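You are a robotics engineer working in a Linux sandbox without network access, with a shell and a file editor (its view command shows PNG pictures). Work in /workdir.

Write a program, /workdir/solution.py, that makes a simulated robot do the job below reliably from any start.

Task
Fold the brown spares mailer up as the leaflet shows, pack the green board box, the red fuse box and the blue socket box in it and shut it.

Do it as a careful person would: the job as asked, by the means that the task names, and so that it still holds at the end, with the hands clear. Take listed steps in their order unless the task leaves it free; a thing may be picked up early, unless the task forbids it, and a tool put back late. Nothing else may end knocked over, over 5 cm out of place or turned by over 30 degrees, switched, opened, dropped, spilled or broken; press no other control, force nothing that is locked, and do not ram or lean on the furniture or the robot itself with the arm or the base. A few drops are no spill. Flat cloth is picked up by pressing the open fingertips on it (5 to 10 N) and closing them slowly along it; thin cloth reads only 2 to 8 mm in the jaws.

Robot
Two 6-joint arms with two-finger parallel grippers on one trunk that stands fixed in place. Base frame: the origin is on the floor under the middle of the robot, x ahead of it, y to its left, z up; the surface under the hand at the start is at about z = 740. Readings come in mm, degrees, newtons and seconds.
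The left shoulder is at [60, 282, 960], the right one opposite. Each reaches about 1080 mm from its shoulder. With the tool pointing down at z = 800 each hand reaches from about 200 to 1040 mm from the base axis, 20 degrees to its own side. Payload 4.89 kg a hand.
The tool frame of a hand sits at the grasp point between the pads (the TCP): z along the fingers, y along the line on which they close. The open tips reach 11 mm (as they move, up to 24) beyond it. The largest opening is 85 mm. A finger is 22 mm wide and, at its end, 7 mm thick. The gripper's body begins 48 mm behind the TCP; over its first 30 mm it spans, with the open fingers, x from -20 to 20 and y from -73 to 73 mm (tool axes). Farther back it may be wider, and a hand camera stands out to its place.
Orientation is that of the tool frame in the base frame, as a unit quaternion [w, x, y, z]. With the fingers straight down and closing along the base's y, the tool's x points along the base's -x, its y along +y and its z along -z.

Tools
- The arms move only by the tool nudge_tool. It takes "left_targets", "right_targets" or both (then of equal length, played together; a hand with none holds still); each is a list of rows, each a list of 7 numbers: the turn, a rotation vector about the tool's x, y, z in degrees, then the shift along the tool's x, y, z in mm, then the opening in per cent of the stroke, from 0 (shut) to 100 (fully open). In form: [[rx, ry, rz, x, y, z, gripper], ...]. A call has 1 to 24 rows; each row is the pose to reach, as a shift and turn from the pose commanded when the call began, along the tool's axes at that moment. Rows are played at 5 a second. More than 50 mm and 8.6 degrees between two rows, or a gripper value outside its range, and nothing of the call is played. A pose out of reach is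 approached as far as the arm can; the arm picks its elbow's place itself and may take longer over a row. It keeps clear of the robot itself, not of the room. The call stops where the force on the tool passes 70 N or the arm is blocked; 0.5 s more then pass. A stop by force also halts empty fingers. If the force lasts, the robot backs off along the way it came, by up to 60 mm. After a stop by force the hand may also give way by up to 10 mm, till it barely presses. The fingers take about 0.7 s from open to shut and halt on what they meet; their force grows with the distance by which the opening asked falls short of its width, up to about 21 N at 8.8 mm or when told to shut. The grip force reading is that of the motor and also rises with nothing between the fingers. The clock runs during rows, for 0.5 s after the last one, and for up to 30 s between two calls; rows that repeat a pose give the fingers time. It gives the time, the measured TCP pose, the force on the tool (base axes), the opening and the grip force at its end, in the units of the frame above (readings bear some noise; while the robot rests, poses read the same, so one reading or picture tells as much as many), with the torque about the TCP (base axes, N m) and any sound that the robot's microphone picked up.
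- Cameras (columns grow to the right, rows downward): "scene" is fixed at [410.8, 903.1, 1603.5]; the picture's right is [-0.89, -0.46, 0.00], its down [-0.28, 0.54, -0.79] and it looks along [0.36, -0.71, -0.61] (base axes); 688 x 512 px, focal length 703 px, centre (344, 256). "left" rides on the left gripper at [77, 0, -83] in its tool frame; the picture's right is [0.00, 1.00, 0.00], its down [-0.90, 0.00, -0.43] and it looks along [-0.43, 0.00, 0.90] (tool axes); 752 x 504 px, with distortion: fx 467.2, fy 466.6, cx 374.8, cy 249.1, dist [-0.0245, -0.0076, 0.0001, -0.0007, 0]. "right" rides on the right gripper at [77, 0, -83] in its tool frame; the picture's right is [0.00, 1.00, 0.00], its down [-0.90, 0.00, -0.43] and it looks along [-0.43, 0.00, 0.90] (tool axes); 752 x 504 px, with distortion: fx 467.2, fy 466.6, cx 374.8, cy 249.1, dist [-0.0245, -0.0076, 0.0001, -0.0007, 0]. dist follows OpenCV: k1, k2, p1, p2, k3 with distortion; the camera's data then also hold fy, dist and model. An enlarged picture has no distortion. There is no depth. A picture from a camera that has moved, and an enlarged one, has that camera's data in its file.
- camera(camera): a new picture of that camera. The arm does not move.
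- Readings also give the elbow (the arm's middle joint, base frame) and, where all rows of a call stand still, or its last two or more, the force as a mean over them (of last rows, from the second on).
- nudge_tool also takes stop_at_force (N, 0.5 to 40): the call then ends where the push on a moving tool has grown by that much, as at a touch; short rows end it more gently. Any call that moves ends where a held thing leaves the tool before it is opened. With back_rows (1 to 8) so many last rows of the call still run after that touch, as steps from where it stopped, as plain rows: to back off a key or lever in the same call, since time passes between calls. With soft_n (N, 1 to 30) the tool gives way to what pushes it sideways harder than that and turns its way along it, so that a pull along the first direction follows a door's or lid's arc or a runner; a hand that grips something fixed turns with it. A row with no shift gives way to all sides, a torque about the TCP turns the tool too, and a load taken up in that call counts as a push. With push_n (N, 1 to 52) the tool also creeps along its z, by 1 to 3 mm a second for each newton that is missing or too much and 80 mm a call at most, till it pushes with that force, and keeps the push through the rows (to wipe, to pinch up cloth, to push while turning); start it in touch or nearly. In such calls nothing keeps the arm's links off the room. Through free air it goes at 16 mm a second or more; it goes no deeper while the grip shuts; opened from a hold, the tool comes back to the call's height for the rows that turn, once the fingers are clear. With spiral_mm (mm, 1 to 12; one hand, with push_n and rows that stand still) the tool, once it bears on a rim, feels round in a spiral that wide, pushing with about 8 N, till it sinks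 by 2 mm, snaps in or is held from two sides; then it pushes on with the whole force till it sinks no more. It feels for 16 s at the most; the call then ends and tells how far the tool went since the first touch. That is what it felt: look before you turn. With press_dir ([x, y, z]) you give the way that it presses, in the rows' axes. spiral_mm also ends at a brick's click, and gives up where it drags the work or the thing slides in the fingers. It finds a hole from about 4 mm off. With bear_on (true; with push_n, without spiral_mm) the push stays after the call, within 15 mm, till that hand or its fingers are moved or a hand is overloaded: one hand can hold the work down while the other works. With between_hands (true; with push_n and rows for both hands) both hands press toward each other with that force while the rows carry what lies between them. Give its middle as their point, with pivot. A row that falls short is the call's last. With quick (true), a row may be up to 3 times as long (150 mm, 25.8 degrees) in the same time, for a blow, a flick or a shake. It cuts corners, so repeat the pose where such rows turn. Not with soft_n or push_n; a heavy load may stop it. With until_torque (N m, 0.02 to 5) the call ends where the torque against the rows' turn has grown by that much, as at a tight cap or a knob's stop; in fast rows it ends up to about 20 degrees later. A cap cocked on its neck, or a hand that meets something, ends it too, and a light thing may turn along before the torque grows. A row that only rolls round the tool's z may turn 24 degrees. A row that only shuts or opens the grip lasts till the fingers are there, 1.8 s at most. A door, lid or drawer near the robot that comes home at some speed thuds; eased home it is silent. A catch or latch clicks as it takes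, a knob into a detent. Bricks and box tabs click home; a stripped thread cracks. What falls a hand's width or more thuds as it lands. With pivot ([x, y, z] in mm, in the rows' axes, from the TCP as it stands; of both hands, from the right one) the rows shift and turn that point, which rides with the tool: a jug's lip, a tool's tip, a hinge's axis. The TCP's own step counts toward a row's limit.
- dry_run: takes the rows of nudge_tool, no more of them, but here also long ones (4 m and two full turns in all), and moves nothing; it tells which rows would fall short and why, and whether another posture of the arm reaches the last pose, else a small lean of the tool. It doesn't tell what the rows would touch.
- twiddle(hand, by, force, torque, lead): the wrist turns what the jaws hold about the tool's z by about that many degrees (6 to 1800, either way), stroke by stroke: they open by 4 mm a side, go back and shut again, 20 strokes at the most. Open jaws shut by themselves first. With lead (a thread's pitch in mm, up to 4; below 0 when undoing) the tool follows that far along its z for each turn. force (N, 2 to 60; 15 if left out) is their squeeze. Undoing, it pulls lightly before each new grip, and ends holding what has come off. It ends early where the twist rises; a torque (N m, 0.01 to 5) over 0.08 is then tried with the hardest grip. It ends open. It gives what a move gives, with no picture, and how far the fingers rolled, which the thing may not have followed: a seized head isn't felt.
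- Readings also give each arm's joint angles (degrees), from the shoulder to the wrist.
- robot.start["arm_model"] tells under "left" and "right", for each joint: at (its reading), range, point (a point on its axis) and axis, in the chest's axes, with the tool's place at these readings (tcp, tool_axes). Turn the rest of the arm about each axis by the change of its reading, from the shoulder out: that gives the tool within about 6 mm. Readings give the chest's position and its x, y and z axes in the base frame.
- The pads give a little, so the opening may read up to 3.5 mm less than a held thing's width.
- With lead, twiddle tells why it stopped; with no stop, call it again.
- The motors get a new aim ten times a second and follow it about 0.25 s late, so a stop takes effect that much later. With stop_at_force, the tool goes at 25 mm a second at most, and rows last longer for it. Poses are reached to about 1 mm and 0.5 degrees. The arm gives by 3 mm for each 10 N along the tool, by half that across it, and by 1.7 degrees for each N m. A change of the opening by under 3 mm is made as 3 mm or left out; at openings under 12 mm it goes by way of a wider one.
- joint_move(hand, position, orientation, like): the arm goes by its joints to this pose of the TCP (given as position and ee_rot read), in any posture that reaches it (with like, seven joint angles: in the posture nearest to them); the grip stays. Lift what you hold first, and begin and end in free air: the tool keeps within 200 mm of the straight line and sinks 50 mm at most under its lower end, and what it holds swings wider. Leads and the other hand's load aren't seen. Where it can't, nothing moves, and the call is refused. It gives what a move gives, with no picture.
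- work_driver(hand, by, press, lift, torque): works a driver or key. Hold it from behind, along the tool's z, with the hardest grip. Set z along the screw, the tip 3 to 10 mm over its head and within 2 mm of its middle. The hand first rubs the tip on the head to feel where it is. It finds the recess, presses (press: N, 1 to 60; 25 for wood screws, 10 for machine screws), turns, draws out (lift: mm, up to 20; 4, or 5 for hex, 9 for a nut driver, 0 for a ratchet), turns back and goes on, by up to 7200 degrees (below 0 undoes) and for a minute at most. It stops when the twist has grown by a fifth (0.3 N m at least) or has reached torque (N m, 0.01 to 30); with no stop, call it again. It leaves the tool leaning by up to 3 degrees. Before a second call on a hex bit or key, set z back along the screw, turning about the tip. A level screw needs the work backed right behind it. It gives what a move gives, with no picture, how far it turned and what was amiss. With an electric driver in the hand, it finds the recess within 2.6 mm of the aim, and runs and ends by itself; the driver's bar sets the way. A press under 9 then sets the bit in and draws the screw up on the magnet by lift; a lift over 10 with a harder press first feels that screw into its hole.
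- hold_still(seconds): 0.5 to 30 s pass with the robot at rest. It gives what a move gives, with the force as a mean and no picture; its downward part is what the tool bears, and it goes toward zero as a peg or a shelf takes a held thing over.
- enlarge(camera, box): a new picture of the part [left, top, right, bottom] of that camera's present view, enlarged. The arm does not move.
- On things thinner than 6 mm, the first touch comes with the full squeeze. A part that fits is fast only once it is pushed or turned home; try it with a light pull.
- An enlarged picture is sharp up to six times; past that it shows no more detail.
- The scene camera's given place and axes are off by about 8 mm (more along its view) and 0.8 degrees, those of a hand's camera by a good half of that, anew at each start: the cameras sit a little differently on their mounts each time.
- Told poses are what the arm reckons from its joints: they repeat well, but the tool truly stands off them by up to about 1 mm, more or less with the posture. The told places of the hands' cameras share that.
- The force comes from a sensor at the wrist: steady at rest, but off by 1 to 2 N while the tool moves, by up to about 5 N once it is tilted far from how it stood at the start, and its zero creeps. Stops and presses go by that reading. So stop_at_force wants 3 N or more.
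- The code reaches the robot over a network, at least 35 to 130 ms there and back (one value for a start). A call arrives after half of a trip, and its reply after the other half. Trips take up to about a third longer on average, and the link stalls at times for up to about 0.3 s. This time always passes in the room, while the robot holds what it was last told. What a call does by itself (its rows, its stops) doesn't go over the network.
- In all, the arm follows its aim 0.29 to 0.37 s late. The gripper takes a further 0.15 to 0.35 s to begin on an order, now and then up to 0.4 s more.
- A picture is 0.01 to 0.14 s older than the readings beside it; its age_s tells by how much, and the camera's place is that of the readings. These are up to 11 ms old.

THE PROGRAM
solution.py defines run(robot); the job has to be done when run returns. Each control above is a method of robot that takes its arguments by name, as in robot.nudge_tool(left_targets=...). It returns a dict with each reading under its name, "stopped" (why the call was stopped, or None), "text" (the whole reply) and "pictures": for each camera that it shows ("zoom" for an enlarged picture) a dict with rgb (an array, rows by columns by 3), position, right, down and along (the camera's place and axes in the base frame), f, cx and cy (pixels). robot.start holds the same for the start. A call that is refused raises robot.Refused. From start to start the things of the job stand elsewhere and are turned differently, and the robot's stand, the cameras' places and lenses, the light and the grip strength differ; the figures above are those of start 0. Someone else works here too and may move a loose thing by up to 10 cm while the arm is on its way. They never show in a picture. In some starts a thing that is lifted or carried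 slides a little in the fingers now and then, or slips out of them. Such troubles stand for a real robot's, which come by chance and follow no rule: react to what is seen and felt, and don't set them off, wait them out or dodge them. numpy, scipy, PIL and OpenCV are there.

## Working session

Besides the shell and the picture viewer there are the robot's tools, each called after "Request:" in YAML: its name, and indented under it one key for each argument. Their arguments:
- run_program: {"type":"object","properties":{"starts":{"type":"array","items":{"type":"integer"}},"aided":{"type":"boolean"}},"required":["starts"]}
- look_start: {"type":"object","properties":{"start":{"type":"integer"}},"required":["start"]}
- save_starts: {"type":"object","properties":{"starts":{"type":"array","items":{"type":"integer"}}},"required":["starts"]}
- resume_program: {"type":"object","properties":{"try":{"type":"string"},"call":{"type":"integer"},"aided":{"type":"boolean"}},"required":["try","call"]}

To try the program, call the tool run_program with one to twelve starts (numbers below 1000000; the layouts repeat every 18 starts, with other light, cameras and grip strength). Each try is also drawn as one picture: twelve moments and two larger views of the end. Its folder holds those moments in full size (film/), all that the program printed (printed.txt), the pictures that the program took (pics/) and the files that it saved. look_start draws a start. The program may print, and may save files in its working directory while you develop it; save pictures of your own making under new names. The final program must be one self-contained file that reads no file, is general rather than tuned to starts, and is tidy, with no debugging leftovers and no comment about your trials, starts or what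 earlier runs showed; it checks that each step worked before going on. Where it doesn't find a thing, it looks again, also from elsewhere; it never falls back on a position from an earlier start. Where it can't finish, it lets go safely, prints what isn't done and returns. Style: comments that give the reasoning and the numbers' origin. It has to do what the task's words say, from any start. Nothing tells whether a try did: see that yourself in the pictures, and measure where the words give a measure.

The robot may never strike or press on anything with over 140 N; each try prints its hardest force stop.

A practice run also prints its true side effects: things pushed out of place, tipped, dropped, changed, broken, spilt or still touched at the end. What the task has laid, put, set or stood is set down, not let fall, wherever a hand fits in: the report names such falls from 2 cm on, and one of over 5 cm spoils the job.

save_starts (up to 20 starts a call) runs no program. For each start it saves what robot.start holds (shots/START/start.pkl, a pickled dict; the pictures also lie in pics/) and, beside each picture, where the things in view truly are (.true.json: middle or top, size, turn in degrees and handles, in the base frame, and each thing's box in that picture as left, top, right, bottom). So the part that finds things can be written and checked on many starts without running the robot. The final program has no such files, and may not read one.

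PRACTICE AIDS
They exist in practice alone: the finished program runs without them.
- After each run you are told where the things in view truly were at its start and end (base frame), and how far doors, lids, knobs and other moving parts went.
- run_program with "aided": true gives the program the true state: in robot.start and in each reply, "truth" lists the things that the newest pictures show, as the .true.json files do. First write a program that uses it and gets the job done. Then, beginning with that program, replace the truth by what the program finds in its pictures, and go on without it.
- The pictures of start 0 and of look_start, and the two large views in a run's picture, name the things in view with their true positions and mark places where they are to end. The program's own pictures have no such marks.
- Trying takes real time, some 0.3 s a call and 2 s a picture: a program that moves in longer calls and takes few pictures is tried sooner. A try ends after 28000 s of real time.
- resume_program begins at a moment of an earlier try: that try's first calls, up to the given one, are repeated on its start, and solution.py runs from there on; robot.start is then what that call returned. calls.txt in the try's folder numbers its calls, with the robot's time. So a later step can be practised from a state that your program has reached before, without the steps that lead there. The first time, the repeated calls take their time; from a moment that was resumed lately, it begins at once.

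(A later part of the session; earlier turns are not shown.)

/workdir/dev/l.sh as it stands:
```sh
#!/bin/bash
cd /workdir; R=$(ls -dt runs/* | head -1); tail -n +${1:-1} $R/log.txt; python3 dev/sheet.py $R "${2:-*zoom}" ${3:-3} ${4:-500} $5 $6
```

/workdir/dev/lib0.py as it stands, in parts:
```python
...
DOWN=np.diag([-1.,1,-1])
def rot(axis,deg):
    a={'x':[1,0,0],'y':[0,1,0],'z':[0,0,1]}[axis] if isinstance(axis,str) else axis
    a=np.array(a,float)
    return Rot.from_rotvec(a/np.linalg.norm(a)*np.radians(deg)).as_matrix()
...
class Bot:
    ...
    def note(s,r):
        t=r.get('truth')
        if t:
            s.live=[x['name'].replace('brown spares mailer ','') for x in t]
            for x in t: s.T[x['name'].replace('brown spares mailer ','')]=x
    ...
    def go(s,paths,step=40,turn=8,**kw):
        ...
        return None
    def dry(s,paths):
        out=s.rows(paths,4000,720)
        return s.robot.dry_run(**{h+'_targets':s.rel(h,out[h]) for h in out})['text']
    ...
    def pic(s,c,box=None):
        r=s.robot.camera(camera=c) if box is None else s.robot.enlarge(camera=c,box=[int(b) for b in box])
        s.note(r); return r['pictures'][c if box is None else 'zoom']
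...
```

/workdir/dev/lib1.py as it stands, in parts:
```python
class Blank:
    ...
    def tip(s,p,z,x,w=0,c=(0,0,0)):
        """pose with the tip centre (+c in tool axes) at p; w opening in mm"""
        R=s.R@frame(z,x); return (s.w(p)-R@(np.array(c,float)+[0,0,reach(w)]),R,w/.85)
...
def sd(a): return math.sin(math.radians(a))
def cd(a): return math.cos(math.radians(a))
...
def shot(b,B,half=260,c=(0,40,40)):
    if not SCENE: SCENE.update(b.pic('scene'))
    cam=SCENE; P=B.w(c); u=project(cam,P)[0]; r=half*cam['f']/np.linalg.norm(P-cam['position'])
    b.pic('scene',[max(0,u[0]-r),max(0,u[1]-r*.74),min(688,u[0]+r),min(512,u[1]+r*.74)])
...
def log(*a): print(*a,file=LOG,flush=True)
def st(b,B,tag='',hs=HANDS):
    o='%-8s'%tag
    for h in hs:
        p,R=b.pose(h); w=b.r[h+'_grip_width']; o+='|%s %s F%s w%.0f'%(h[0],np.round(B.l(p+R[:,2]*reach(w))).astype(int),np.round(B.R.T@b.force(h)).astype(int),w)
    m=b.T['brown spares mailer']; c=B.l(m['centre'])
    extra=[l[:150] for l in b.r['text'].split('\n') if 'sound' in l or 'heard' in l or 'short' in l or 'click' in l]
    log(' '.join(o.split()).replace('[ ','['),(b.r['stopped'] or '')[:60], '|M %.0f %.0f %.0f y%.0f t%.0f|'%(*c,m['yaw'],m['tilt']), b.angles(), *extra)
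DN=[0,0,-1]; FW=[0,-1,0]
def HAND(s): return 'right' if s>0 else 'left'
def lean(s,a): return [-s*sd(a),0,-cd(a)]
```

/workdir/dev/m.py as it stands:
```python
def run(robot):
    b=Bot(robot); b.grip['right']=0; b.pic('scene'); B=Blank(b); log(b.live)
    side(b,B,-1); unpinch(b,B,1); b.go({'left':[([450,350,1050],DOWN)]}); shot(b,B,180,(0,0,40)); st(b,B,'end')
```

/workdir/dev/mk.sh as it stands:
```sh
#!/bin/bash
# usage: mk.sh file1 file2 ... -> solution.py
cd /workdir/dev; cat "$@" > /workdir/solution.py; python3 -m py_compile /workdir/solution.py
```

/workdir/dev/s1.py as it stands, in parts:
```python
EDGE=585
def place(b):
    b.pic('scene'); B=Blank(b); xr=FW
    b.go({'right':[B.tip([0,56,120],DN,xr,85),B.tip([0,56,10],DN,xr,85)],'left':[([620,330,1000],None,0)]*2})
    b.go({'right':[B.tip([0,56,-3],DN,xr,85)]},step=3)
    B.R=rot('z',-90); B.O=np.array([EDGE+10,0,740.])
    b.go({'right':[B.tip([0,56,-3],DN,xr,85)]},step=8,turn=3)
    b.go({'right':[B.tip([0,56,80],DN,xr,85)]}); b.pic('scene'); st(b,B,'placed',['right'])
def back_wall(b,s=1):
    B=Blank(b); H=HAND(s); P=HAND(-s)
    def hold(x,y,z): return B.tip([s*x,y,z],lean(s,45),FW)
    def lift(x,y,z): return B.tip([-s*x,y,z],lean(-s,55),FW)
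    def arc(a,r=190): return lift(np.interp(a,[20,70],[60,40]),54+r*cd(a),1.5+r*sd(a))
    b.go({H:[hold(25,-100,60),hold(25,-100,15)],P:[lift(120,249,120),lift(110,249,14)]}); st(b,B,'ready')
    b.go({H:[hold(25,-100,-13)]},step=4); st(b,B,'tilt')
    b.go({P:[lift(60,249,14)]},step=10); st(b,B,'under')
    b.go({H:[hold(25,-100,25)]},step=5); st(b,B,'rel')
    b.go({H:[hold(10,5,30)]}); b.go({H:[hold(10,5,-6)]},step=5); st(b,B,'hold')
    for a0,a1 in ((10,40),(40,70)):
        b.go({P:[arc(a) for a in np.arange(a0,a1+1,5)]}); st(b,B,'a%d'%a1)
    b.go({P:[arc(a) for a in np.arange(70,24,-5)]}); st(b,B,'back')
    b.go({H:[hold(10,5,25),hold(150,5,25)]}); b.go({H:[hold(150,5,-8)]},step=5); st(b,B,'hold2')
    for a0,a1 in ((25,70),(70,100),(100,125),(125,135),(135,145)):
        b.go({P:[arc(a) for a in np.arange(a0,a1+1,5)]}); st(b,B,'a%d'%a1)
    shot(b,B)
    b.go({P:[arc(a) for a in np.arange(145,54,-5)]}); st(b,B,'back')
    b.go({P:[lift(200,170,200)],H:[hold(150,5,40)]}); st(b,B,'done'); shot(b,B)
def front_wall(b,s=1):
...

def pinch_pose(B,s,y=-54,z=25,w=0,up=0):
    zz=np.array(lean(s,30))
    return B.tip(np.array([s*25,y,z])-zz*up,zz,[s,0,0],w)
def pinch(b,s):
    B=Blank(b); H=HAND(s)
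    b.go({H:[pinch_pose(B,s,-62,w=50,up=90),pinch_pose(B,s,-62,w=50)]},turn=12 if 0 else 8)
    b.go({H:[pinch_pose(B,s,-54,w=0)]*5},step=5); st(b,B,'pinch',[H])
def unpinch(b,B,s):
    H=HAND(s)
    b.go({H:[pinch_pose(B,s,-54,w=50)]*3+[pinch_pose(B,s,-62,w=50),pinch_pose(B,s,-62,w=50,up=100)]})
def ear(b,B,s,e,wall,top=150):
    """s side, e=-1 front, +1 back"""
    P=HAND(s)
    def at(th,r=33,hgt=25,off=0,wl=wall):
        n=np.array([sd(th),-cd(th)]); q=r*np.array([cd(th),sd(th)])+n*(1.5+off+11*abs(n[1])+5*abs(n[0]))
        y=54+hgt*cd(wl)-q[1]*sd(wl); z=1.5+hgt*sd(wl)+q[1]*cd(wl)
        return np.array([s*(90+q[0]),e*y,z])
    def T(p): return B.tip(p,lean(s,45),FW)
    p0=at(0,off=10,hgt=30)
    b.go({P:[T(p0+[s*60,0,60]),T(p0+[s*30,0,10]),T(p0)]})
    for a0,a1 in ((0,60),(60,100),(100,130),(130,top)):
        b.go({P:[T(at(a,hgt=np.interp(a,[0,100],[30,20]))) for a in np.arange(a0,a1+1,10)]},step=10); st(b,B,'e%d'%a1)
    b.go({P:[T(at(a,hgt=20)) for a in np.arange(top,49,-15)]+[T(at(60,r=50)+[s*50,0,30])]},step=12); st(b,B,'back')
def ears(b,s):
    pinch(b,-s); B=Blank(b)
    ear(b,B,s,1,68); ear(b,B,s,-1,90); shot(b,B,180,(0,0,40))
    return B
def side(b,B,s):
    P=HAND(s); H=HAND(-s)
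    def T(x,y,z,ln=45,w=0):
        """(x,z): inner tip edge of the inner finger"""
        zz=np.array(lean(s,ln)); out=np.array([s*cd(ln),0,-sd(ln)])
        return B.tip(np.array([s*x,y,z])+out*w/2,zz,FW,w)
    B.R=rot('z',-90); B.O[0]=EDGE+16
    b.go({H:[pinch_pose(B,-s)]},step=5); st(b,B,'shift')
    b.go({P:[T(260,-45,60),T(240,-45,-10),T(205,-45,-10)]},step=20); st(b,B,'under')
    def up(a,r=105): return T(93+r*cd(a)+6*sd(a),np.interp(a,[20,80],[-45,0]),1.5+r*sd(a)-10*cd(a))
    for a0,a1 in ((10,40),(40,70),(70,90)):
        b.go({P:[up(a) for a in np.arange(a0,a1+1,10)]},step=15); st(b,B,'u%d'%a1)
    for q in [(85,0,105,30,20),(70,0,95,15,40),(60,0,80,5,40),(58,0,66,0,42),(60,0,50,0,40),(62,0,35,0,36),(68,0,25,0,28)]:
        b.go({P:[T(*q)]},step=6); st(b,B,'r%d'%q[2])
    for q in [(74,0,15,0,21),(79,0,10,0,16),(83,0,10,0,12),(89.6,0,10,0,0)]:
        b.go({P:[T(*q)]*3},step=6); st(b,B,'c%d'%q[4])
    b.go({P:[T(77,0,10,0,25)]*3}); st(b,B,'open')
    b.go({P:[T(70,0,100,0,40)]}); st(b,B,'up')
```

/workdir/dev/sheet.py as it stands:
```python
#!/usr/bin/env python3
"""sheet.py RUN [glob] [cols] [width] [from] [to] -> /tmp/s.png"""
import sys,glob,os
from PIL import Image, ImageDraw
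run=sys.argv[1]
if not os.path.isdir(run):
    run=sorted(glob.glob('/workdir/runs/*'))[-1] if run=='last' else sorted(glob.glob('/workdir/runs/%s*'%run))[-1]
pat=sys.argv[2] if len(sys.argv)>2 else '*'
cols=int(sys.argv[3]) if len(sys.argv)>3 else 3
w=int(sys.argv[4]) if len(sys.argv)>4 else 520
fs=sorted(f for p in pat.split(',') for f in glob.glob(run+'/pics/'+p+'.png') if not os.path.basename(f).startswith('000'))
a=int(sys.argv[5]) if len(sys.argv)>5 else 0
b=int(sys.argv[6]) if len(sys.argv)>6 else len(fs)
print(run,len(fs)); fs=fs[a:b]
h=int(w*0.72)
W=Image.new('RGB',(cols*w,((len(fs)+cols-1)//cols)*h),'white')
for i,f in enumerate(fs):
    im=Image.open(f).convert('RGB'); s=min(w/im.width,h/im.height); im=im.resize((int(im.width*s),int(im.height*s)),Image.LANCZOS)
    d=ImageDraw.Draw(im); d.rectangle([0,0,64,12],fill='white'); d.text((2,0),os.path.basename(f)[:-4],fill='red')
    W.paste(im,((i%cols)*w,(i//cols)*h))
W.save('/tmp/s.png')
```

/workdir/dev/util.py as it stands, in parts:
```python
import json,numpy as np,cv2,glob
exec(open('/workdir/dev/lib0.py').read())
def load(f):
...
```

```bash
cd /workdir; dev/l.sh 1 '*zoom' 1 700
```

```text
['brown spares mailer', 'green board box', 'inside', 'red fuse box', 'blue socket box', 'front wall', 'right front ear', 'left inner wall', 'left wall top', 'left outer wall', 'left front ear', 'right outer wall', 'right back ear', 'left back ear', 'back wall', 'right wall top']
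shift |l [-175 -4 56] F[-1 -1 2] w0|r [25 -54 25] F[1 2 1] w3  |M 1 -0 2 y-90 t0| bw=64 fw=90 lbe=71 lfe=75 rbe=71 rfe=75
under |l [-211 -44 -9] F[-20 -1 2] w0|r [31 -53 26] F[18 1 4] w3  |M 12 1 4 y-90 t1| bw=64 fw=91 lbe=71 lfe=75 liw=1 low=1 rbe=71 rfe=75
u40 |l [-177 -31 61] F[-3 -4 2] w0|r [25 -52 25] F[3 4 2] w4  |M 12 3 3 y-93 t1| bw=64 fw=89 lbe=71 lfe=75 liw=40 low=11 lwt=14 rbe=71 rfe=75
u70 |l [-134 -7 97] F[-2 -2 2] w0|r [25 -54 25] F[4 3 1] w3  |M 9 1 2 y-91 t1| bw=64 fw=89 lbe=71 lfe=83 liw=46 low=36 lwt=15 rbe=71 rfe=75
u90 |l [-99 0 107] F[-2 -2 2] w0|r [25 -54 25] F[2 2 1] w3  |M 9 -0 2 y-90 t1| bw=64 fw=89 lbe=71 lfe=86 liw=46 low=57 lwt=15 rbe=71 rfe=75
r105 |l [-93 0 101] F[-1 -1 2] w20|r [25 -54 24] F[2 2 0] w3  |M 8 -0 2 y-90 t1| bw=63 fw=89 lbe=76 lfe=87 liw=46 low=66 lwt=15 rbe=71 rfe=75
r95 |l [-89 0 91] F[-1 -1 2] w40|r [25 -54 24] F[1 2 0] w3  |M 8 -0 2 y-90 t1| bw=63 fw=89 lbe=80 lfe=88 liw=55 low=72 lwt=16 rbe=71 rfe=75
r80 |l [-80 0 78] F[0 1 1] w40|r [25 -54 24] F[2 2 0] w3  |M 8 -0 2 y-90 t0| bw=63 fw=90 lbe=81 lfe=88 liw=76 low=73 lwt=16 rbe=71 rfe=75
r66 |l [-80 0 67] F[-1 1 4] w42|r [25 -54 24] F[2 2 -1] w3  |M 8 -0 2 y-90 t0| bw=63 fw=90 lbe=81 lfe=88 liw=92 low=75 lwt=16 rbe=71 rfe=75
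r50 |l [-82 0 64] F[-6 -8 34] w44|r [25 -54 24] F[1 4 -2] w3  |M 8 -0 2 y-90 t0| bw=63 fw=90 lbe=80 lfe=88 liw=96 low=72 lwt=17 rbe=71 rfe=75
r35 |l [-79 1 59] F[0 -3 33] w70|r [25 -54 24] F[2 3 -3] w3  |M 9 -0 2 y-90 t0| bw=63 fw=90 lbe=88 lfe=88 liw=103 low=77 lwt=9 rbe=71 rfe=75
r25 |l [-81 1 36] F[0 -1 4] w66|r [24 -54 24] F[2 2 -1] w3 stopped in row 2 (left hand): the held thing left the tool;  |M 7 -0 2 y-90 t0| bw=63 fw=90 lbe=80 lfe=88 liw=100 low=71 lwt=12 rbe=71 rfe=75
c21 |l [-83 0 27] F[1 -1 4] w72|r [24 -54 24] F[1 2 0] w3 stopped in row 4 (left hand): the held thing left the tool;  |M 7 -0 2 y-90 t0| bw=63 fw=90 lbe=79 lfe=88 liw=100 low=70 lwt=12 rbe=71 rfe=75
c16 |l [-84 1 23] F[7 -1 13] w72|r [23 -54 24] F[-1 3 0] w3  |M 6 -0 2 y-90 t0| bw=63 fw=90 lbe=79 lfe=88 liw=100 low=70 lwt=12 rbe=71 rfe=75
c12 |l [-86 1 23] F[7 -1 13] w72|r [23 -54 24] F[-2 3 0] w3  |M 6 -0 2 y-90 t0| bw=63 fw=90 lbe=79 lfe=88 liw=100 low=70 lwt=12 rbe=71 rfe=75
c0 |l [-87 1 23] F[5 -2 15] w72|r [23 -54 24] F[-2 4 -1] w3  |M 5 1 2 y-90 t0| bw=64 fw=89 lbe=79 lfe=88 liw=100 low=70 lwt=12 rbe=71 rfe=75
open |l [-87 1 24] F[5 -2 15] w72|r [23 -54 24] F[-2 4 -1] w3  |M 6 -0 2 y-90 t0| bw=64 fw=89 lbe=79 lfe=88 liw=100 low=69 lwt=12 rbe=71 rfe=75
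up |l [-90 0 99] F[0 1 0] w40|r [24 -54 24] F[2 2 0] w3  |M 7 -0 2 y-90 t0| bw=64 fw=89 lbe=71 lfe=85 liw=64 low=47 lwt=6 rbe=71 rfe=75
end |l [-345 -150 287] F[1 0 -1] w40|r [74 -62 110] F[1 2 0] w51  |M 9 2 1 y-89 t0| bw=64 fw=69 lfe=75 rbe=71 rfe=75 riw=1 tf=1
runs/015_start0 1
```

View /tmp/s.png

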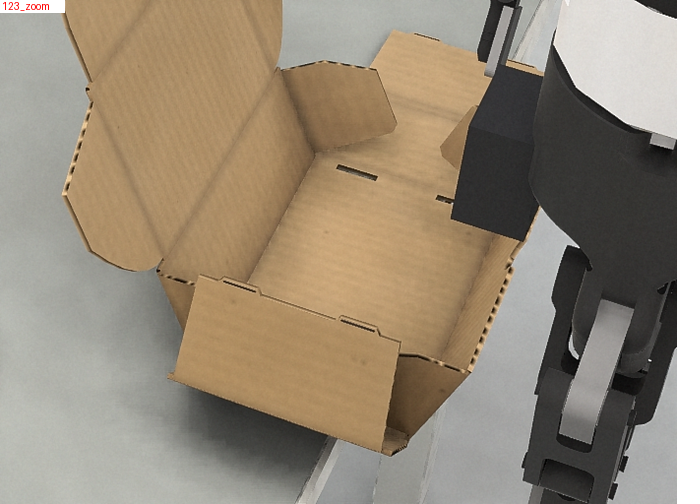

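```bash
cd /workdir; python3 - <<'E'
s=open('dev/s1.py').read()
i=s.index('def side(')
s=s[:i]+'''def side(b,B,s):
    P=HAND(s); H=HAND(-s)
    def T(x,y,z,ln=45,w=0):
        """(x,z): inner tip edge of the inner finger"""
        zz=np.array(lean(s,ln)); out=np.array([s*cd(ln),0,-sd(ln)])
        return B.tip(np.array([s*x,y,z])+out*w/2,zz,FW,w)
    B.R=rot('z',-90); B.O[0]=EDGE+16
    b.go({H:[pinch_pose(B,-s)]},step=5); st(b,B,'shift')
    b.go({P:[T(270,-47,60),T(245,-47,-38),T(210,-47,-38)]},step=20); st(b,B,'under')
    def up(a):
        y=np.interp(a,[30,80],[-47,0])
        if a<=45: return T(93+129*cd(a)+1.5*sd(a)-(30-13)*.707,y,1.5+129*sd(a)-1.5*cd(a)-(30+13)*.707)
        o=1.5+np.interp(a,[45,70],[13,6])
        return T(93+99*cd(a)+o*sd(a),y,1.5+99*sd(a)-o*cd(a))
    for a0,a1 in ((0,20),(20,40),(40,70),(70,90)):
        b.go({P:[up(a) for a in np.arange(a0,a1+1,5)]},step=15); st(b,B,'u%d'%a1)
    for q in [(88,0,100,35,20),(78,0,97,25,40),(68,0,90,15,50),(61,0,80,5,55),(58,0,66,0,55),(60,0,55,0,50),(61,0,45,0,42),(63,0,35,0,36),(68,0,25,0,28)]:
        b.go({P:[T(*q)]},step=6); st(b,B,'r%d'%q[2])
    for q in [(74,0,15,0,21),(79,0,10,0,16),(83,0,10,0,12),(89.6,0,10,0,0)]:
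        b.go({P:[T(*q)]*3},step=6); st(b,B,'c%d'%q[4])
    b.go({P:[T(77,0,10,0,25)]*3}); st(b,B,'open')
    b.go({P:[T(70,0,100,0,40)]}); st(b,B,'up')
'''
open('dev/s1.py','w').write(s)
E
dev/mk.sh lib0.py lib1.py s1.py m.py
```

```text
(no output)
```

Request:
resume_program:
  try: "014_start0"
  call: 74
  aided: true

```text
start 0: the program ran to its end; ended at 182 s after 26 calls; force stops 0; side effects: none; picture: runs/016_start0/film.png
truly, at the start (base frame, mm): brown spares mailer middle [733.0, 28.0, 741.0], turned -97.0 degrees; green board box middle [936.0, 244.0, 748.0], turned 158.0 degrees; brown spares mailer inside top [737.0, 27.0, 743.0], turned -97.0 degrees; red fuse box middle [762.0, -258.0, 748.0], turned -60.0 degrees; blue socket box middle [898.0, -198.0, 748.0], turned -15.0 degrees; brown spares mailer right inner wall middle [709.0, -162.0, 741.0], turned to 0.0 degrees (shut 90.0, open 0.0); brown spares mailer left inner wall middle [758.0, 217.0, 741.0], turned to 0.0 degrees (shut 90.0, open 0.0); brown spares mailer left front ear middle [665.0, 151.0, 741.0], turned to -0.0 degrees (shut 90.0, open 0.0); brown spares mailer right wall top middle [713.0, -129.0, 741.0], turned to 0.0 degrees (shut 90.0, open 0.0); brown spares mailer right front ear middle [637.0, -75.0, 741.0], turned to -0.0 degrees (shut 90.0, open 0.0); brown spares mailer left wall top middle [753.0, 184.0, 741.0], turned to 0.0 degrees (shut 90.0, open 0.0); brown spares mailer right outer wall middle [718.0, -96.0, 741.0], turned to -0.0 degrees (shut 90.0, open 0.0); brown spares mailer left outer wall middle [749.0, 151.0, 741.0], turned to -0.0 degrees (shut 90.0, open 0.0); brown spares mailer right back ear middle [801.0,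 -96.0, 741.0], turned to 0.0 degrees (shut 90.0, open 0.0); brown spares mailer left back ear middle [830.0, 130.0, 741.0], turned to 0.0 degrees (shut 90.0, open 0.0); brown spares mailer front wall middle [650.0, 38.0, 741.0], turned to 0.0 degrees (shut 90.0, open 0.0)
truly, at the end (base frame, mm): brown spares mailer middle [603.0, 5.0, 741.0], turned -90.0 degrees; green board box middle [936.0, 244.0, 748.0], turned 158.0 degrees; brown spares mailer inside top [607.0, 5.0, 743.0], turned -90.0 degrees; red fuse box middle [762.0, -258.0, 748.0], turned -60.0 degrees; blue socket box middle [898.0, -198.0, 748.0], turned -15.0 degrees; brown spares mailer right front ear middle [561.0, -91.0, 777.0], turned to 74.9 degrees (shut 90.0, open 0.0); brown spares mailer front wall middle [539.0, 5.0, 770.0], turned to 69.3 degrees (shut 90.0, open 0.0); brown spares mailer right back ear middle [650.0, -92.0, 778.0], turned to 71.4 degrees (shut 90.0, open 0.0); brown spares mailer right outer wall middle [604.0, -119.0, 742.0], turned to 0.3 degrees (shut 90.0, open 0.0); brown spares mailer right wall top middle [604.0, -153.0, 742.0], turned to -0.3 degrees (shut 90.0, open 0.0); brown spares mailer right lid wing middle [707.0, -99.0, 844.0], turned to 0.0 degrees (shut 90.0, open 0.0); brown spares mailer right inner wall middle [604.0, -186.0, 742.0], turned to 0.7 degrees (shut 90.0, open 0.0); brown spares mailer back wall middle [671.0, 5.0, 769.0], turned to 64.4 degrees (shut 90.0, open 0.0); brown spares mailer lid middle [706.0, 5.0, 844.0], turned to -0.0 degrees (shut 90.0, open 0.0); brown spares mailer left front ear middle [560.0, 101.0, 777.0], turned to 75.4 degrees (shut 90.0, open 0.0); brown spares mailer left inner wall middle [603.0, 113.0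, 811.0], turned to 65.8 degrees (shut 90.0, open 0.0)
truly, parts that move: brown spares mailer right inner wall turns from 90 (shut) to 0 (open) degrees: 0 at the start, 0 to 0.7 on the way, 0.7 at the end; brown spares mailer left inner wall turns from 90 (shut) to 0 (open) degrees: 0 at the start, 0 to 114.1 on the way, 65.8 at the end; brown spares mailer left front ear turns from 90 (shut) to 0 (open) degrees: -0 at the start, -0 to 90.1 on the way, 75.4 at the end; brown spares mailer right wall top turns from 90 (shut) to 0 (open) degrees: 0 at the start, -0.3 to 0 on the way, -0.3 at the end; brown spares mailer right front ear turns from 90 (shut) to 0 (open) degrees: -0 at the start, -0 to 74.9 on the way, 74.9 at the end; brown spares mailer left wall top turns from 90 (shut) to 0 (open) degrees: 0 at the start, 0 to 63.2 on the way, 31.7 at the end; brown spares mailer right outer wall turns from 90 (shut) to 0 (open) degrees: -0 at the start, -0 to 0.5 on the way, 0.3 at the end; brown spares mailer left outer wall turns from 90 (shut) to 0 (open) degrees: -0 at the start, -0 to 90.4 on the way, 50.2 at the end
```

```bash
cd /workdir; dev/l.sh 2 '*zoom' 1 700 | sed 's/ rbe=7. rfe=7.//'
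```

```text
shift |l [-175 -4 56] F[-1 -1 2] w0|r [25 -54 25] F[1 2 1] w3  |M 1 -0 2 y-90 t0| bw=64 fw=90 lbe=71 lfe=75
under |l [-210 -47 -37] F[-1 -2 2] w0|r [25 -54 25] F[1 2 1] w3  |M 1 -0 2 y-90 t0| bw=64 fw=90 lbe=71 lfe=75
u20 |l [-203 -47 14] F[-2 -2 1] w0|r [25 -54 25] F[2 2 1] w3  |M 1 -0 2 y-90 t0| bw=64 fw=90 lbe=71 lfe=75 liw=6 low=12 lwt=7
u40 |l [-180 -38 53] F[-2 -3 0] w0|r [25 -53 27] F[2 2 5] w3  |M 1 2 3 y-91 t1| bw=64 fw=87 lbe=71 lfe=77 liw=12 low=27 lwt=13
u70 |l [-134 -10 92] F[-2 -2 2] w0|r [25 -54 25] F[2 2 2] w3  |M 1 1 2 y-90 t0| bw=63 fw=90 lbe=76 lfe=87 liw=7 low=64 lwt=7
u90 |l [-101 0 101] F[-2 -2 2] w0|r [25 -54 25] F[3 2 1] w3  |M 1 1 2 y-90 t0| bw=63 fw=90 lbe=86 lfe=89 liw=6 low=83 lwt=7
r100 |l [-96 0 94] F[-2 0 1] w20|r [25 -54 25] F[2 1 0] w3  |M 1 -0 2 y-90 t0| bw=63 fw=90 lbe=90 lfe=90 liw=6 low=90 lwt=7
r97 |l [-96 0 89] F[-1 -1 2] w40|r [25 -54 25] F[3 2 0] w3  |M 2 -0 2 y-90 t0| bw=63 fw=90 lbe=91 lfe=90 liw=13 low=90 lwt=16
r90 |l [-92 0 84] F[-1 0 3] w50|r [25 -54 25] F[2 2 -1] w3  |M 1 -0 2 y-90 t0| bw=63 fw=90 lbe=92 lfe=90 liw=13 low=90 lwt=34
r80 |l [-88 0 78] F[0 -1 3] w55|r [25 -54 25] F[2 2 0] w3  |M 1 1 2 y-90 t0| bw=63 fw=90 lbe=94 lfe=90 liw=13 low=90 lwt=53
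r66 |l [-85 0 67] F[0 0 3] w55|r [25 -54 25] F[2 2 0] w3  |M 1 1 2 y-90 t0| bw=63 fw=90 lbe=96 lfe=90 liw=26 low=90 lwt=63
r55 |l [-85 0 56] F[0 -1 4] w50|r [25 -54 25] F[2 2 0] w3  |M 1 1 2 y-90 t0| bw=63 fw=90 lbe=95 lfe=89 liw=49 low=89 lwt=62
r45 |l [-82 0 46] F[1 1 2] w43|r [25 -54 25] F[1 2 0] w3  |M 1 1 2 y-90 t0| bw=63 fw=90 lbe=92 lfe=89 liw=73 low=89 lwt=56
r35 |l [-80 1 36] F[2 0 4] w36|r [25 -54 25] F[1 3 0] w3  |M 1 1 2 y-90 t0| bw=63 fw=90 lbe=88 lfe=89 liw=90 low=88 lwt=51
r25 |l [-80 1 30] F[5 0 11] w30|r [25 -54 25] F[0 3 0] w3  |M 1 1 1 y-90 t0| bw=63 fw=90 lbe=89 lfe=89 liw=101 low=88 lwt=47
c21 |l [-80 1 27] F[9 -3 26] w29|r [24 -54 25] F[-1 3 -1] w3  |M 1 1 1 y-90 t0| bw=63 fw=90 lbe=89 lfe=89 liw=109 low=89 lwt=43
c16 |l [-82 2 23] F[11 -3 26] w25|r [24 -54 25] F[-1 3 0] w3  |M 1 1 2 y-90 t0| bw=64 fw=90 lbe=90 lfe=90 liw=114 low=90 lwt=44
c12 |l [-82 2 22] F[14 -1 24] w24|r [24 -54 25] F[-2 3 0] w3  |M 0 1 1 y-90 t0| bw=64 fw=90 lbe=90 lfe=90 liw=114 low=90 lwt=46
c0 |l [-84 2 21] F[13 -1 24] w22|r [24 -54 25] F[-3 4 -1] w3  |M 0 1 1 y-90 t0| bw=64 fw=90 lbe=90 lfe=90 liw=114 low=90 lwt=48
open |l [-84 1 16] F[15 -1 14] w29|r [22 -54 25] F[-9 5 -1] w3  |M -3 0 1 y-89 t0| bw=64 fw=90 lbe=89 lfe=89 liw=112 low=89 lwt=45
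up |l [-90 0 100] F[0 1 -1] w40|r [25 -54 25] F[1 2 0] w3  |M 0 0 2 y-90 t0| bw=64 fw=90 lbe=71 lfe=86 liw=66 low=50 lwt=32
end |l [-344 -151 288] F[0 0 -1] w40|r [75 -62 110] F[1 2 0] w50  |M 0 2 1 y-90 t0| bw=64 fw=69 lfe=75 liw=66 riw=1 tf=1
runs/016_start0 1
```

View /tmp/s.png

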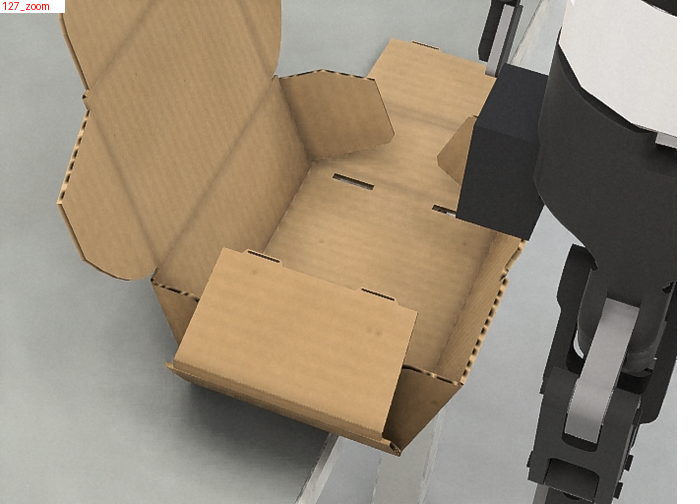

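```bash
cd /workdir; sed -n 28,40p runs/013_start0/calls.txt | tr '\n' ';'; cat > dev/m.py <<'E'
def run(robot):
    b=Bot(robot); B=Blank(b); P='left'; s=1; log(b.live)
    def push(y,z,x=-25): return B.tip([s*x,y,z],[0,sd(45),-cd(45)],FW,0,(-11,0,0))
    def arc(a,r=52): return push(-54-r*cd(a)-1.5*sd(a),1.5+r*sd(a)-1.5*cd(a))
    for top in (145,152,159,166,173):
        b.go({P:[arc(a) for a in np.arange(top-25,top+1,5)]},step=10); st(b,B,'a%d'%top,[P])
        b.go({P:[arc(a) for a in np.arange(top,60,-10)]},step=10); st(b,B,'back',[P])
        b.go({P:[arc(a) for a in np.arange(70,121,10)]},step=10)
    b.go({P:[arc(a) for a in np.arange(120,59,-10)]+[push(-120,80)]},step=10); st(b,B,'back',[P])
    shot(b,B)
E
dev/mk.sh lib0.py lib1.py s1.py m.py
```

```text
28 56.0 s nudge_tool;29 58.7 s nudge_tool;30 60.2 s nudge_tool;31 62.5 s nudge_tool;32 64.3 s nudge_tool;33 65.8 s nudge_tool;34 66.9 s nudge_tool;35 66.9 s enlarge;36 70.7 s nudge_tool;37 72.0 s nudge_tool;38 72.0 s enlarge;39 74.9 s nudge_tool;40 74.9 s camera;
```

Request:
resume_program:
  try: "013_start0"
  call: 33
  aided: true

```text
start 0: the program ran to its end; ended at 104 s after 18 calls; force stops 0; side effects: wj mailer is still touched; picture: runs/017_start0/film.png
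truly, at the start (base frame, mm): brown spares mailer middle [733.0, 28.0, 741.0], turned -97.0 degrees; green board box middle [936.0, 244.0, 748.0], turned 158.0 degrees; brown spares mailer inside top [737.0, 27.0, 743.0], turned -97.0 degrees; red fuse box middle [762.0, -258.0, 748.0], turned -60.0 degrees; blue socket box middle [898.0, -198.0, 748.0], turned -15.0 degrees; brown spares mailer right inner wall middle [709.0, -162.0, 741.0], turned to 0.0 degrees (shut 90.0, open 0.0); brown spares mailer left inner wall middle [758.0, 217.0, 741.0], turned to 0.0 degrees (shut 90.0, open 0.0); brown spares mailer left front ear middle [665.0, 151.0, 741.0], turned to -0.0 degrees (shut 90.0, open 0.0); brown spares mailer right wall top middle [713.0, -129.0, 741.0], turned to 0.0 degrees (shut 90.0, open 0.0); brown spares mailer right front ear middle [637.0, -75.0, 741.0], turned to -0.0 degrees (shut 90.0, open 0.0); brown spares mailer left wall top middle [753.0, 184.0, 741.0], turned to 0.0 degrees (shut 90.0, open 0.0); brown spares mailer right outer wall middle [718.0, -96.0, 741.0], turned to -0.0 degrees (shut 90.0, open 0.0); brown spares mailer left outer wall middle [749.0, 151.0, 741.0], turned to -0.0 degrees (shut 90.0, open 0.0); brown spares mailer right back ear middle [801.0, -96.0, 741.0], turned to 0.0 degrees (shut 90.0, open 0.0); brown spares mailer left back ear middle [830.0, 130.0, 741.0], turned to 0.0 degrees (shut 90.0, open 0.0); brown spares mailer front wall middle [650.0, 38.0, 741.0], turned to 0.0 degrees (shut 90.0, open 0.0)
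truly, at the end (base frame, mm): brown spares mailer middle [614.0, 4.0, 741.0], turned -96.0 degrees; green board box middle [936.0, 244.0, 748.0], turned 158.0 degrees; brown spares mailer inside top [618.0, 4.0, 743.0], turned -96.0 degrees; blue socket box middle [898.0, -198.0, 748.0], turned -15.0 degrees; brown spares mailer back wall middle [678.0, -3.0, 770.0], turned to 69.5 degrees (shut 90.0, open 0.0); brown spares mailer front wall middle [556.0, 10.0, 771.0], turned to 83.0 degrees (shut 90.0, open 0.0); brown spares mailer right outer wall middle [600.0, -119.0, 742.0], turned to 0.1 degrees (shut 90.0, open 0.0); brown spares mailer right back ear middle [665.0, -116.0, 769.0], turned to -1.2 degrees (shut 90.0, open 0.0); brown spares mailer right front ear middle [544.0, -103.0, 770.0], turned to -0.6 degrees (shut 90.0, open 0.0); brown spares mailer right wall top middle [596.0, -153.0, 742.0], turned to -0.3 degrees (shut 90.0, open 0.0); brown spares mailer lid middle [706.0, -6.0, 848.0], turned to 1.1 degrees (shut 90.0, open 0.0); brown spares mailer right lid wing middle [695.0, -110.0, 848.0], turned to 0.0 degrees (shut 90.0, open 0.0); brown spares mailer left front ear middle [569.0, 123.0, 770.0], turned to -0.6 degrees (shut 90.0, open 0.0); brown spares mailer right inner wall middle [593.0, -186.0, 742.0], turned to 0.8 degrees (shut 90.0, open 0.0); brown spares mailer left back ear middle [690.0, 110.0, 769.0], turned to -1.2 degrees (shut 90.0, open 0.0); brown spares mailer left outer wall middle [627.0, 127.0, 742.0], turned to 0.1 degrees (shut 90.0, open 0.0)
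truly, parts that move: brown spares mailer right inner wall turns from 90 (shut) to 0 (open) degrees: 0 at the start, 0 to 0.8 on the way, 0.8 at the end; brown spares mailer left inner wall turns from 90 (shut) to 0 (open) degrees: 0 at the start, 0 to 0 on the way, 0 at the end; brown spares mailer left front ear turns from 90 (shut) to 0 (open) degrees: -0 at the start, -13.7 to -0 on the way, -0.6 at the end; brown spares mailer right wall top turns from 90 (shut) to 0 (open) degrees: 0 at the start, -0.5 to 2.7 on the way, -0.3 at the end; brown spares mailer right front ear turns from 90 (shut) to 0 (open) degrees: -0 at the start, -13.7 to -0 on the way, -0.6 at the end; brown spares mailer left wall top turns from 90 (shut) to 0 (open) degrees: 0 at the start, 0 to 0 on the way, 0 at the end; brown spares mailer right outer wall turns from 90 (shut) to 0 (open) degrees: -0 at the start, -0 to 2.7 on the way, 0.1 at the end; brown spares mailer left outer wall turns from 90 (shut) to 0 (open) degrees: -0 at the start, -0 to 0.1 on the way, 0.1 at the end
```

```bash
cd /workdir; dev/l.sh 1 '*zoom' 1 700
```

```text
['brown spares mailer', 'green board box', 'inside', 'red fuse box', 'blue socket box', 'front wall', 'back wall', 'right front ear', 'right outer wall', 'left front ear', 'right back ear', 'left outer wall', 'right wall top', 'lid', 'right lid wing', 'left back ear']
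a145 |l [-25 -24 31] F[-5 -14 17] w0  |M -0 1 1 y-92 t0| bw=70 fw=136 lbe=-1 lfe=-2 lid=1 rbe=-1 rfe=-2
back |l [-25 -84 38] F[-1 2 0] w0  |M -0 1 1 y-92 t0| bw=70 fw=72 lfe=-1 lid=1 rbe=-1 rfe=-1 riw=1
a152 |l [-25 -22 29] F[-6 -21 28] w0  |M 1 3 1 y-94 t0| bw=70 fw=137 lbe=-1 lfe=-4 lid=1 rbe=-1 rfe=-4
back |l [-25 -87 37] F[-1 1 0] w0  |M 1 3 1 y-94 t0| bw=70 fw=76 lfe=-1 lid=1 rbe=-1 rfe=-1 riw=1
a159 |l [-25 -21 27] F[-7 -26 36] w0  |M 1 5 1 y-95 t0| bw=70 fw=138 lbe=-1 lfe=-7 lid=1 rbe=-1 rfe=-7
back |l [-26 -80 39] F[0 1 0] w0  |M 1 5 1 y-95 t0| bw=70 fw=79 lfe=-1 lid=1 rbe=-1 rfe=-1 riw=1
a166 |l [-26 -20 24] F[-7 -29 47] w0  |M 2 6 1 y-96 t0| bw=70 fw=141 lbe=-1 lfe=-13 lid=1 rbe=-1 rfe=-13
back |l [-26 -83 38] F[-1 1 0] w0  |M 2 6 1 y-96 t0| bw=70 fw=82 lid=1 rbe=-1 riw=1
a173 |l [-26 -20 23] F[-9 -34 58] w0  |M 2 7 1 y-96 t0| bw=70 fw=142 lbe=-1 lfe=-14 lid=1 rbe=-1 rfe=-14
back |l [-26 -85 37] F[-1 2 0] w0  |M 2 7 1 y-96 t0| bw=70 fw=83 lbe=-1 lid=1 rbe=-1 riw=1
back |l [-26 -126 69] F[-1 1 -1] w0  |M 2 7 1 y-96 t0| bw=70 fw=83 lbe=-1 lid=1 rbe=-1 riw=1
runs/017_start0 1
```

```bash
cd /workdir; cat > dev/m.py <<'E'
def run(robot):
    b=Bot(robot); B=Blank(b); P='left'; s=1
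    def push(y,z,x=-25): return B.tip([s*x,y,z],[0,sd(45),-cd(45)],FW,0,(-11,0,0))
    def arc(a,r=48): return push(-54-r*cd(a)-1.5*sd(a),1.5+r*sd(a)-1.5*cd(a))
    def rel(): b.go({P:[arc(a) for a in np.arange(130,60,-10)]},step=10); st(b,B,'back',[P])
    def fold(top=139): b.go({P:[arc(a) for a in np.arange(70,131,10)]+[arc(top)]},step=10); st(b,B,'fold',[P])
    rel()
    for i in range(4): fold(); rel()
    for t in (5,15,30):
        fold(); b.r=robot.hold_still(seconds=t); b.note(b.r); st(b,B,'held%d'%t,[P]); rel()
    for i in range(2): fold(); rel()
    b.r=robot.hold_still(seconds=30); b.note(b.r); st(b,B,'wait',[P])
E
dev/mk.sh lib0.py lib1.py s1.py m.py
```

```text
(no output)
```

Request:
resume_program:
  try: "013_start0"
  call: 33
  aided: true

```text
start 0: the program ran to its end; ended at 190 s after 23 calls; force stops 0; side effects: wj mailer is still touched; picture: runs/018_start0/film.png
truly, at the start (base frame, mm): brown spares mailer middle [733.0, 28.0, 741.0], turned -97.0 degrees; green board box middle [936.0, 244.0, 748.0], turned 158.0 degrees; brown spares mailer inside top [737.0, 27.0, 743.0], turned -97.0 degrees; red fuse box middle [762.0, -258.0, 748.0], turned -60.0 degrees; blue socket box middle [898.0, -198.0, 748.0], turned -15.0 degrees; brown spares mailer right inner wall middle [709.0, -162.0, 741.0], turned to 0.0 degrees (shut 90.0, open 0.0); brown spares mailer left inner wall middle [758.0, 217.0, 741.0], turned to 0.0 degrees (shut 90.0, open 0.0); brown spares mailer left front ear middle [665.0, 151.0, 741.0], turned to -0.0 degrees (shut 90.0, open 0.0); brown spares mailer right wall top middle [713.0, -129.0, 741.0], turned to 0.0 degrees (shut 90.0, open 0.0); brown spares mailer right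 front ear middle [637.0, -75.0, 741.0], turned to -0.0 degrees (shut 90.0, open 0.0); brown spares mailer left wall top middle [753.0, 184.0, 741.0], turned to 0.0 degrees (shut 90.0, open 0.0); brown spares mailer right outer wall middle [718.0, -96.0, 741.0], turned to -0.0 degrees (shut 90.0, open 0.0); brown spares mailer left outer wall middle [749.0, 151.0, 741.0], turned to -0.0 degrees (shut 90.0, open 0.0); brown spares mailer right back ear middle [801.0, -96.0, 741.0], turned to 0.0 degrees (shut 90.0, open 0.0); brown spares mailer left back ear middle [830.0, 130.0, 741.0], turned to 0.0 degrees (shut 90.0, open 0.0); brown spares mailer front wall middle [650.0, 38.0, 741.0], turned to 0.0 degrees (shut 90.0, open 0.0)
truly, at the end (base frame, mm): brown spares mailer middle [610.0, 6.0, 741.0], turned -93.0 degrees; green board box middle [936.0, 244.0, 748.0], turned 158.0 degrees; brown spares mailer inside top [614.0, 5.0, 743.0], turned -93.0 degrees; blue socket box middle [898.0, -198.0, 748.0], turned -15.0 degrees; brown spares mailer front wall middle [551.0, 9.0, 771.0], turned to 80.6 degrees (shut 90.0, open 0.0); brown spares mailer back wall middle [674.0, 2.0, 770.0], turned to 69.5 degrees (shut 90.0, open 0.0); brown spares mailer right outer wall middle [603.0, -118.0, 742.0], turned to 0.1 degrees (shut 90.0, open 0.0); brown spares mailer right back ear middle [668.0, -112.0, 769.0], turned to -1.1 degrees (shut 90.0, open 0.0); brown spares mailer right front ear middle [544.0, -104.0, 770.0], turned to -1.3 degrees (shut 90.0, open 0.0); brown spares mailer left front ear middle [557.0, 123.0, 770.0], turned to -1.3 degrees (shut 90.0, open 0.0); brown spares mailer right wall top middle [601.0, -152.0, 742.0], turned to -0.3 degrees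 (shut 90.0, open 0.0); brown spares mailer lid middle [702.0, 0.0, 848.0], turned to 1.1 degrees (shut 90.0, open 0.0); brown spares mailer right lid wing middle [696.0, -104.0, 848.0], turned to 0.0 degrees (shut 90.0, open 0.0); brown spares mailer left outer wall middle [617.0, 129.0, 742.0], turned to 0.1 degrees (shut 90.0, open 0.0); brown spares mailer right inner wall middle [599.0, -185.0, 742.0], turned to 0.8 degrees (shut 90.0, open 0.0); brown spares mailer left back ear middle [681.0, 115.0, 769.0], turned to -1.1 degrees (shut 90.0, open 0.0)
truly, parts that move: brown spares mailer right inner wall turns from 90 (shut) to 0 (open) degrees: 0 at the start, 0 to 0.8 on the way, 0.8 at the end; brown spares mailer left inner wall turns from 90 (shut) to 0 (open) degrees: 0 at the start, 0 to 0 on the way, 0 at the end; brown spares mailer left front ear turns from 90 (shut) to 0 (open) degrees: -0 at the start, -2.2 to -0 on the way, -1.3 at the end; brown spares mailer right wall top turns from 90 (shut) to 0 (open) degrees: 0 at the start, -0.3 to 0 on the way, -0.3 at the end; brown spares mailer right front ear turns from 90 (shut) to 0 (open) degrees: -0 at the start, -2.2 to -0 on the way, -1.3 at the end; brown spares mailer left wall top turns from 90 (shut) to 0 (open) degrees: 0 at the start, 0 to 0 on the way, -0 at the end; brown spares mailer right outer wall turns from 90 (shut) to 0 (open) degrees: -0 at the start, -0 to 0.1 on the way, 0.1 at the end; brown spares mailer left outer wall turns from 90 (shut) to 0 (open) degrees: -0 at the start, -0 to 0.1 on the way, 0.1 at the end
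```

```bash
cd /workdir; dev/l.sh 1 '*zoom' 1 700 | sed -E 's/ (bw|lbe|rbe|riw|lid)=-?[0-9]+//g'
```

```text
back |l [-26 -79 36] F[-1 1 0] w0  |M 0 0 1 y-91 t0| fw=71
fold |l [-25 -28 28] F[-1 -7 10] w0  |M 1 1 1 y-92 t0| fw=134
back |l [-25 -79 36] F[0 1 0] w0  |M -0 1 1 y-92 t0| fw=70
fold |l [-25 -29 27] F[-2 -10 7] w0  |M 1 1 1 y-92 t0| fw=135 lfe=-1 rfe=-1
back |l [-26 -79 36] F[-1 1 0] w0  |M 1 1 1 y-92 t0| fw=73 lfe=-1 rfe=-1
fold |l [-25 -28 27] F[0 -8 6] w0  |M 1 2 1 y-93 t0| fw=135 lfe=-1 rfe=-1
back |l [-26 -79 36] F[0 1 1] w0  |M 1 2 1 y-93 t0| fw=75 lfe=-1 rfe=-1
fold |l [-25 -28 26] F[-1 -8 7] w0  |M 1 2 1 y-93 t0| fw=135 lfe=-2 rfe=-2
back |l [-25 -79 36] F[-1 1 0] w0  |M 1 2 1 y-93 t0| fw=76 lfe=-1 rfe=-1
fold |l [-25 -28 26] F[0 -7 5] w0  |M 1 2 1 y-93 t0| fw=135 lfe=-2 rfe=-2
held5 |l [-25 -28 26] F[0 -6 6] w0  |M 1 2 1 y-93 t0| fw=135 lfe=-2 rfe=-2
back |l [-25 -79 35] F[-1 2 0] w0  |M 1 2 1 y-93 t0| fw=80 lfe=-1 rfe=-1
fold |l [-25 -28 26] F[-1 -6 6] w0  |M 1 2 1 y-93 t0| fw=135 lfe=-2 rfe=-2
held15 |l [-25 -28 26] F[-1 -5 6] w0  |M -0 2 1 y-93 t0| fw=136 lfe=-2 rfe=-2
back |l [-25 -79 36] F[0 2 0] w0  |M -0 2 1 y-93 t0| fw=81 lfe=-1 rfe=-1
fold |l [-25 -28 26] F[0 -6 6] w0  |M -0 2 1 y-93 t0| fw=135 lfe=-2 rfe=-2
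held30 |l [-25 -27 26] F[-1 -4 6] w0  |M -0 3 1 y-93 t0| fw=136 lfe=-2 rfe=-2
back |l [-25 -78 35] F[0 1 0] w0  |M -0 3 1 y-93 t0| fw=81 lfe=-1 rfe=-1
fold |l [-25 -27 26] F[0 -4 5] w0  |M -0 3 1 y-93 t0| fw=135 lfe=-2 rfe=-2
back |l [-25 -78 36] F[-1 2 0] w0  |M -0 3 1 y-93 t0| fw=81 lfe=-1 rfe=-1
fold |l [-25 -27 26] F[-1 -5 5] w0  |M -0 3 1 y-93 t0| fw=136 lfe=-2 rfe=-2
back |l [-26 -79 36] F[-2 2 0] w0  |M -0 3 1 y-93 t0| fw=81 lfe=-1 rfe=-1
wait |l [-26 -79 36] F[-1 2 0] w0  |M -0 3 1 y-93 t0| fw=81 lfe=-1 rfe=-1
runs/018_start0 0Traceback (most recent call last):
    fh = fp.fileno()
         ^^^^^^^^^
AttributeError: '_idat' object has no attribute 'fileno'

During handling of the above exception, another exception occurred:

Traceback (most recent call last):
  File "/workdir/dev/sheet.py", line 21, in <module>
    W.save('/tmp/s.png')
    ~~~~~~^^^^^^^^^^^^^^
ValueError: cannot write empty image
```

```bash
cd /workdir
sed -i 's/^W.save/if fs: W.save/' dev/sheet.py
python3 - <<'E'
s=open('dev/s1.py').read()
s=s.replace("""st(b,B,'a%d'%a1)
    shot(b,B)
    b.go({P:[arc(a) for a in np.arange(145,54,-5)]})""","""st(b,B,'a%d'%a1)
    b.wait(12); st(b,B,'held')
    b.go({P:[arc(a) for a in np.arange(145,64,-5)]})""")
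s=s.replace("st(b,B,'done'); shot(b,B)","st(b,B,'done')")
s=s.replace("""    shot(b,B)
    b.go({P:[arc(a) for a in np.arange(140,59,-10)]""","""    b.wait(12); st(b,B,'held')
    b.go({P:[arc(a) for a in np.arange(140,59,-10)]""")
s=s.replace("def push(y,z,x=-25)","def push(y,z,x=-15)")
s=s.replace("def ear(b,B,s,e,wall,top=150)","def ear(b,B,s,e,wall,top=140)")
s=s.replace("""    for a0,a1 in ((0,60),(60,100),(100,130),(130,top)):
        b.go({P:[T(at(a,hgt=np.interp(a,[0,100],[30,20]))) for a in np.arange(a0,a1+1,10)]},step=10); st(b,B,'e%d'%a1)
""","""    for a0,a1 in ((0,90),(90,top)):
        b.go({P:[T(at(a,r=np.interp(a,[40,80,140],[33,26,40]),hgt=np.interp(a,[0,100],[30,20]))) for a in np.arange(a0,a1+1,10)]},step=10); st(b,B,'e%d'%a1,[P])
    b.wait(2)
""")
s=s.replace("T(at(a,hgt=20)) for a in np.arange(top,49,-15)]+[T(at(60,r=50)+[s*50,0,30])]},step=12); st(b,B,'back')","T(at(a,r=38,hgt=20)) for a in np.arange(top,49,-15)]+[T(at(60,r=50)+[s*50,0,30])]},step=12); st(b,B,'back',[P])")
s=s.replace("ear(b,B,s,1,68); ear(b,B,s,-1,90); shot(b,B,180,(0,0,40))","ear(b,B,s,1,80); ear(b,B,s,-1,90)")
s=s.replace("def pinch_pose(B,s,y=-54","def pinch_pose(B,s,y=-54").replace("pinch_pose(B,s,-62","pinch_pose(B,s,-59")
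open('dev/s1.py','w').write(s)
s=open('dev/lib0.py').read()
s=s.replace("    def dry(","    def wait(s,t): s.r=s.robot.hold_still(seconds=t); s.note(s.r)\n    def dry(")
open('dev/lib0.py','w').write(s)
E
cat > dev/m.py <<'E'
def run(robot):
    b=Bot(robot); place(b); back_wall(b); front_wall(b)
    B=Blank(b); b.go({'right':[B.tip([200,0,120],lean(1,45),FW)],'left':[B.tip([-60,-80,150],DN,FW)]})
    B=ears(b,1); unpinch(b,B,-1); B=Blank(b)
    b.go({'left':[B.tip([-200,0,150],lean(-1,45),FW)],'right':[B.tip([150,-60,150],lean(1,30),FW)]})
    B=ears(b,-1); b.pic('scene'); log('MARK',b.live)
    side(b,B,-1); unpinch(b,B,1); b.go({'left':[([450,350,1050],DOWN)]}); shot(b,B,180,(0,0,40)); st(b,B,'end')
E
dev/mk.sh lib0.py lib1.py s1.py m.py
```

```text
(no output)
```

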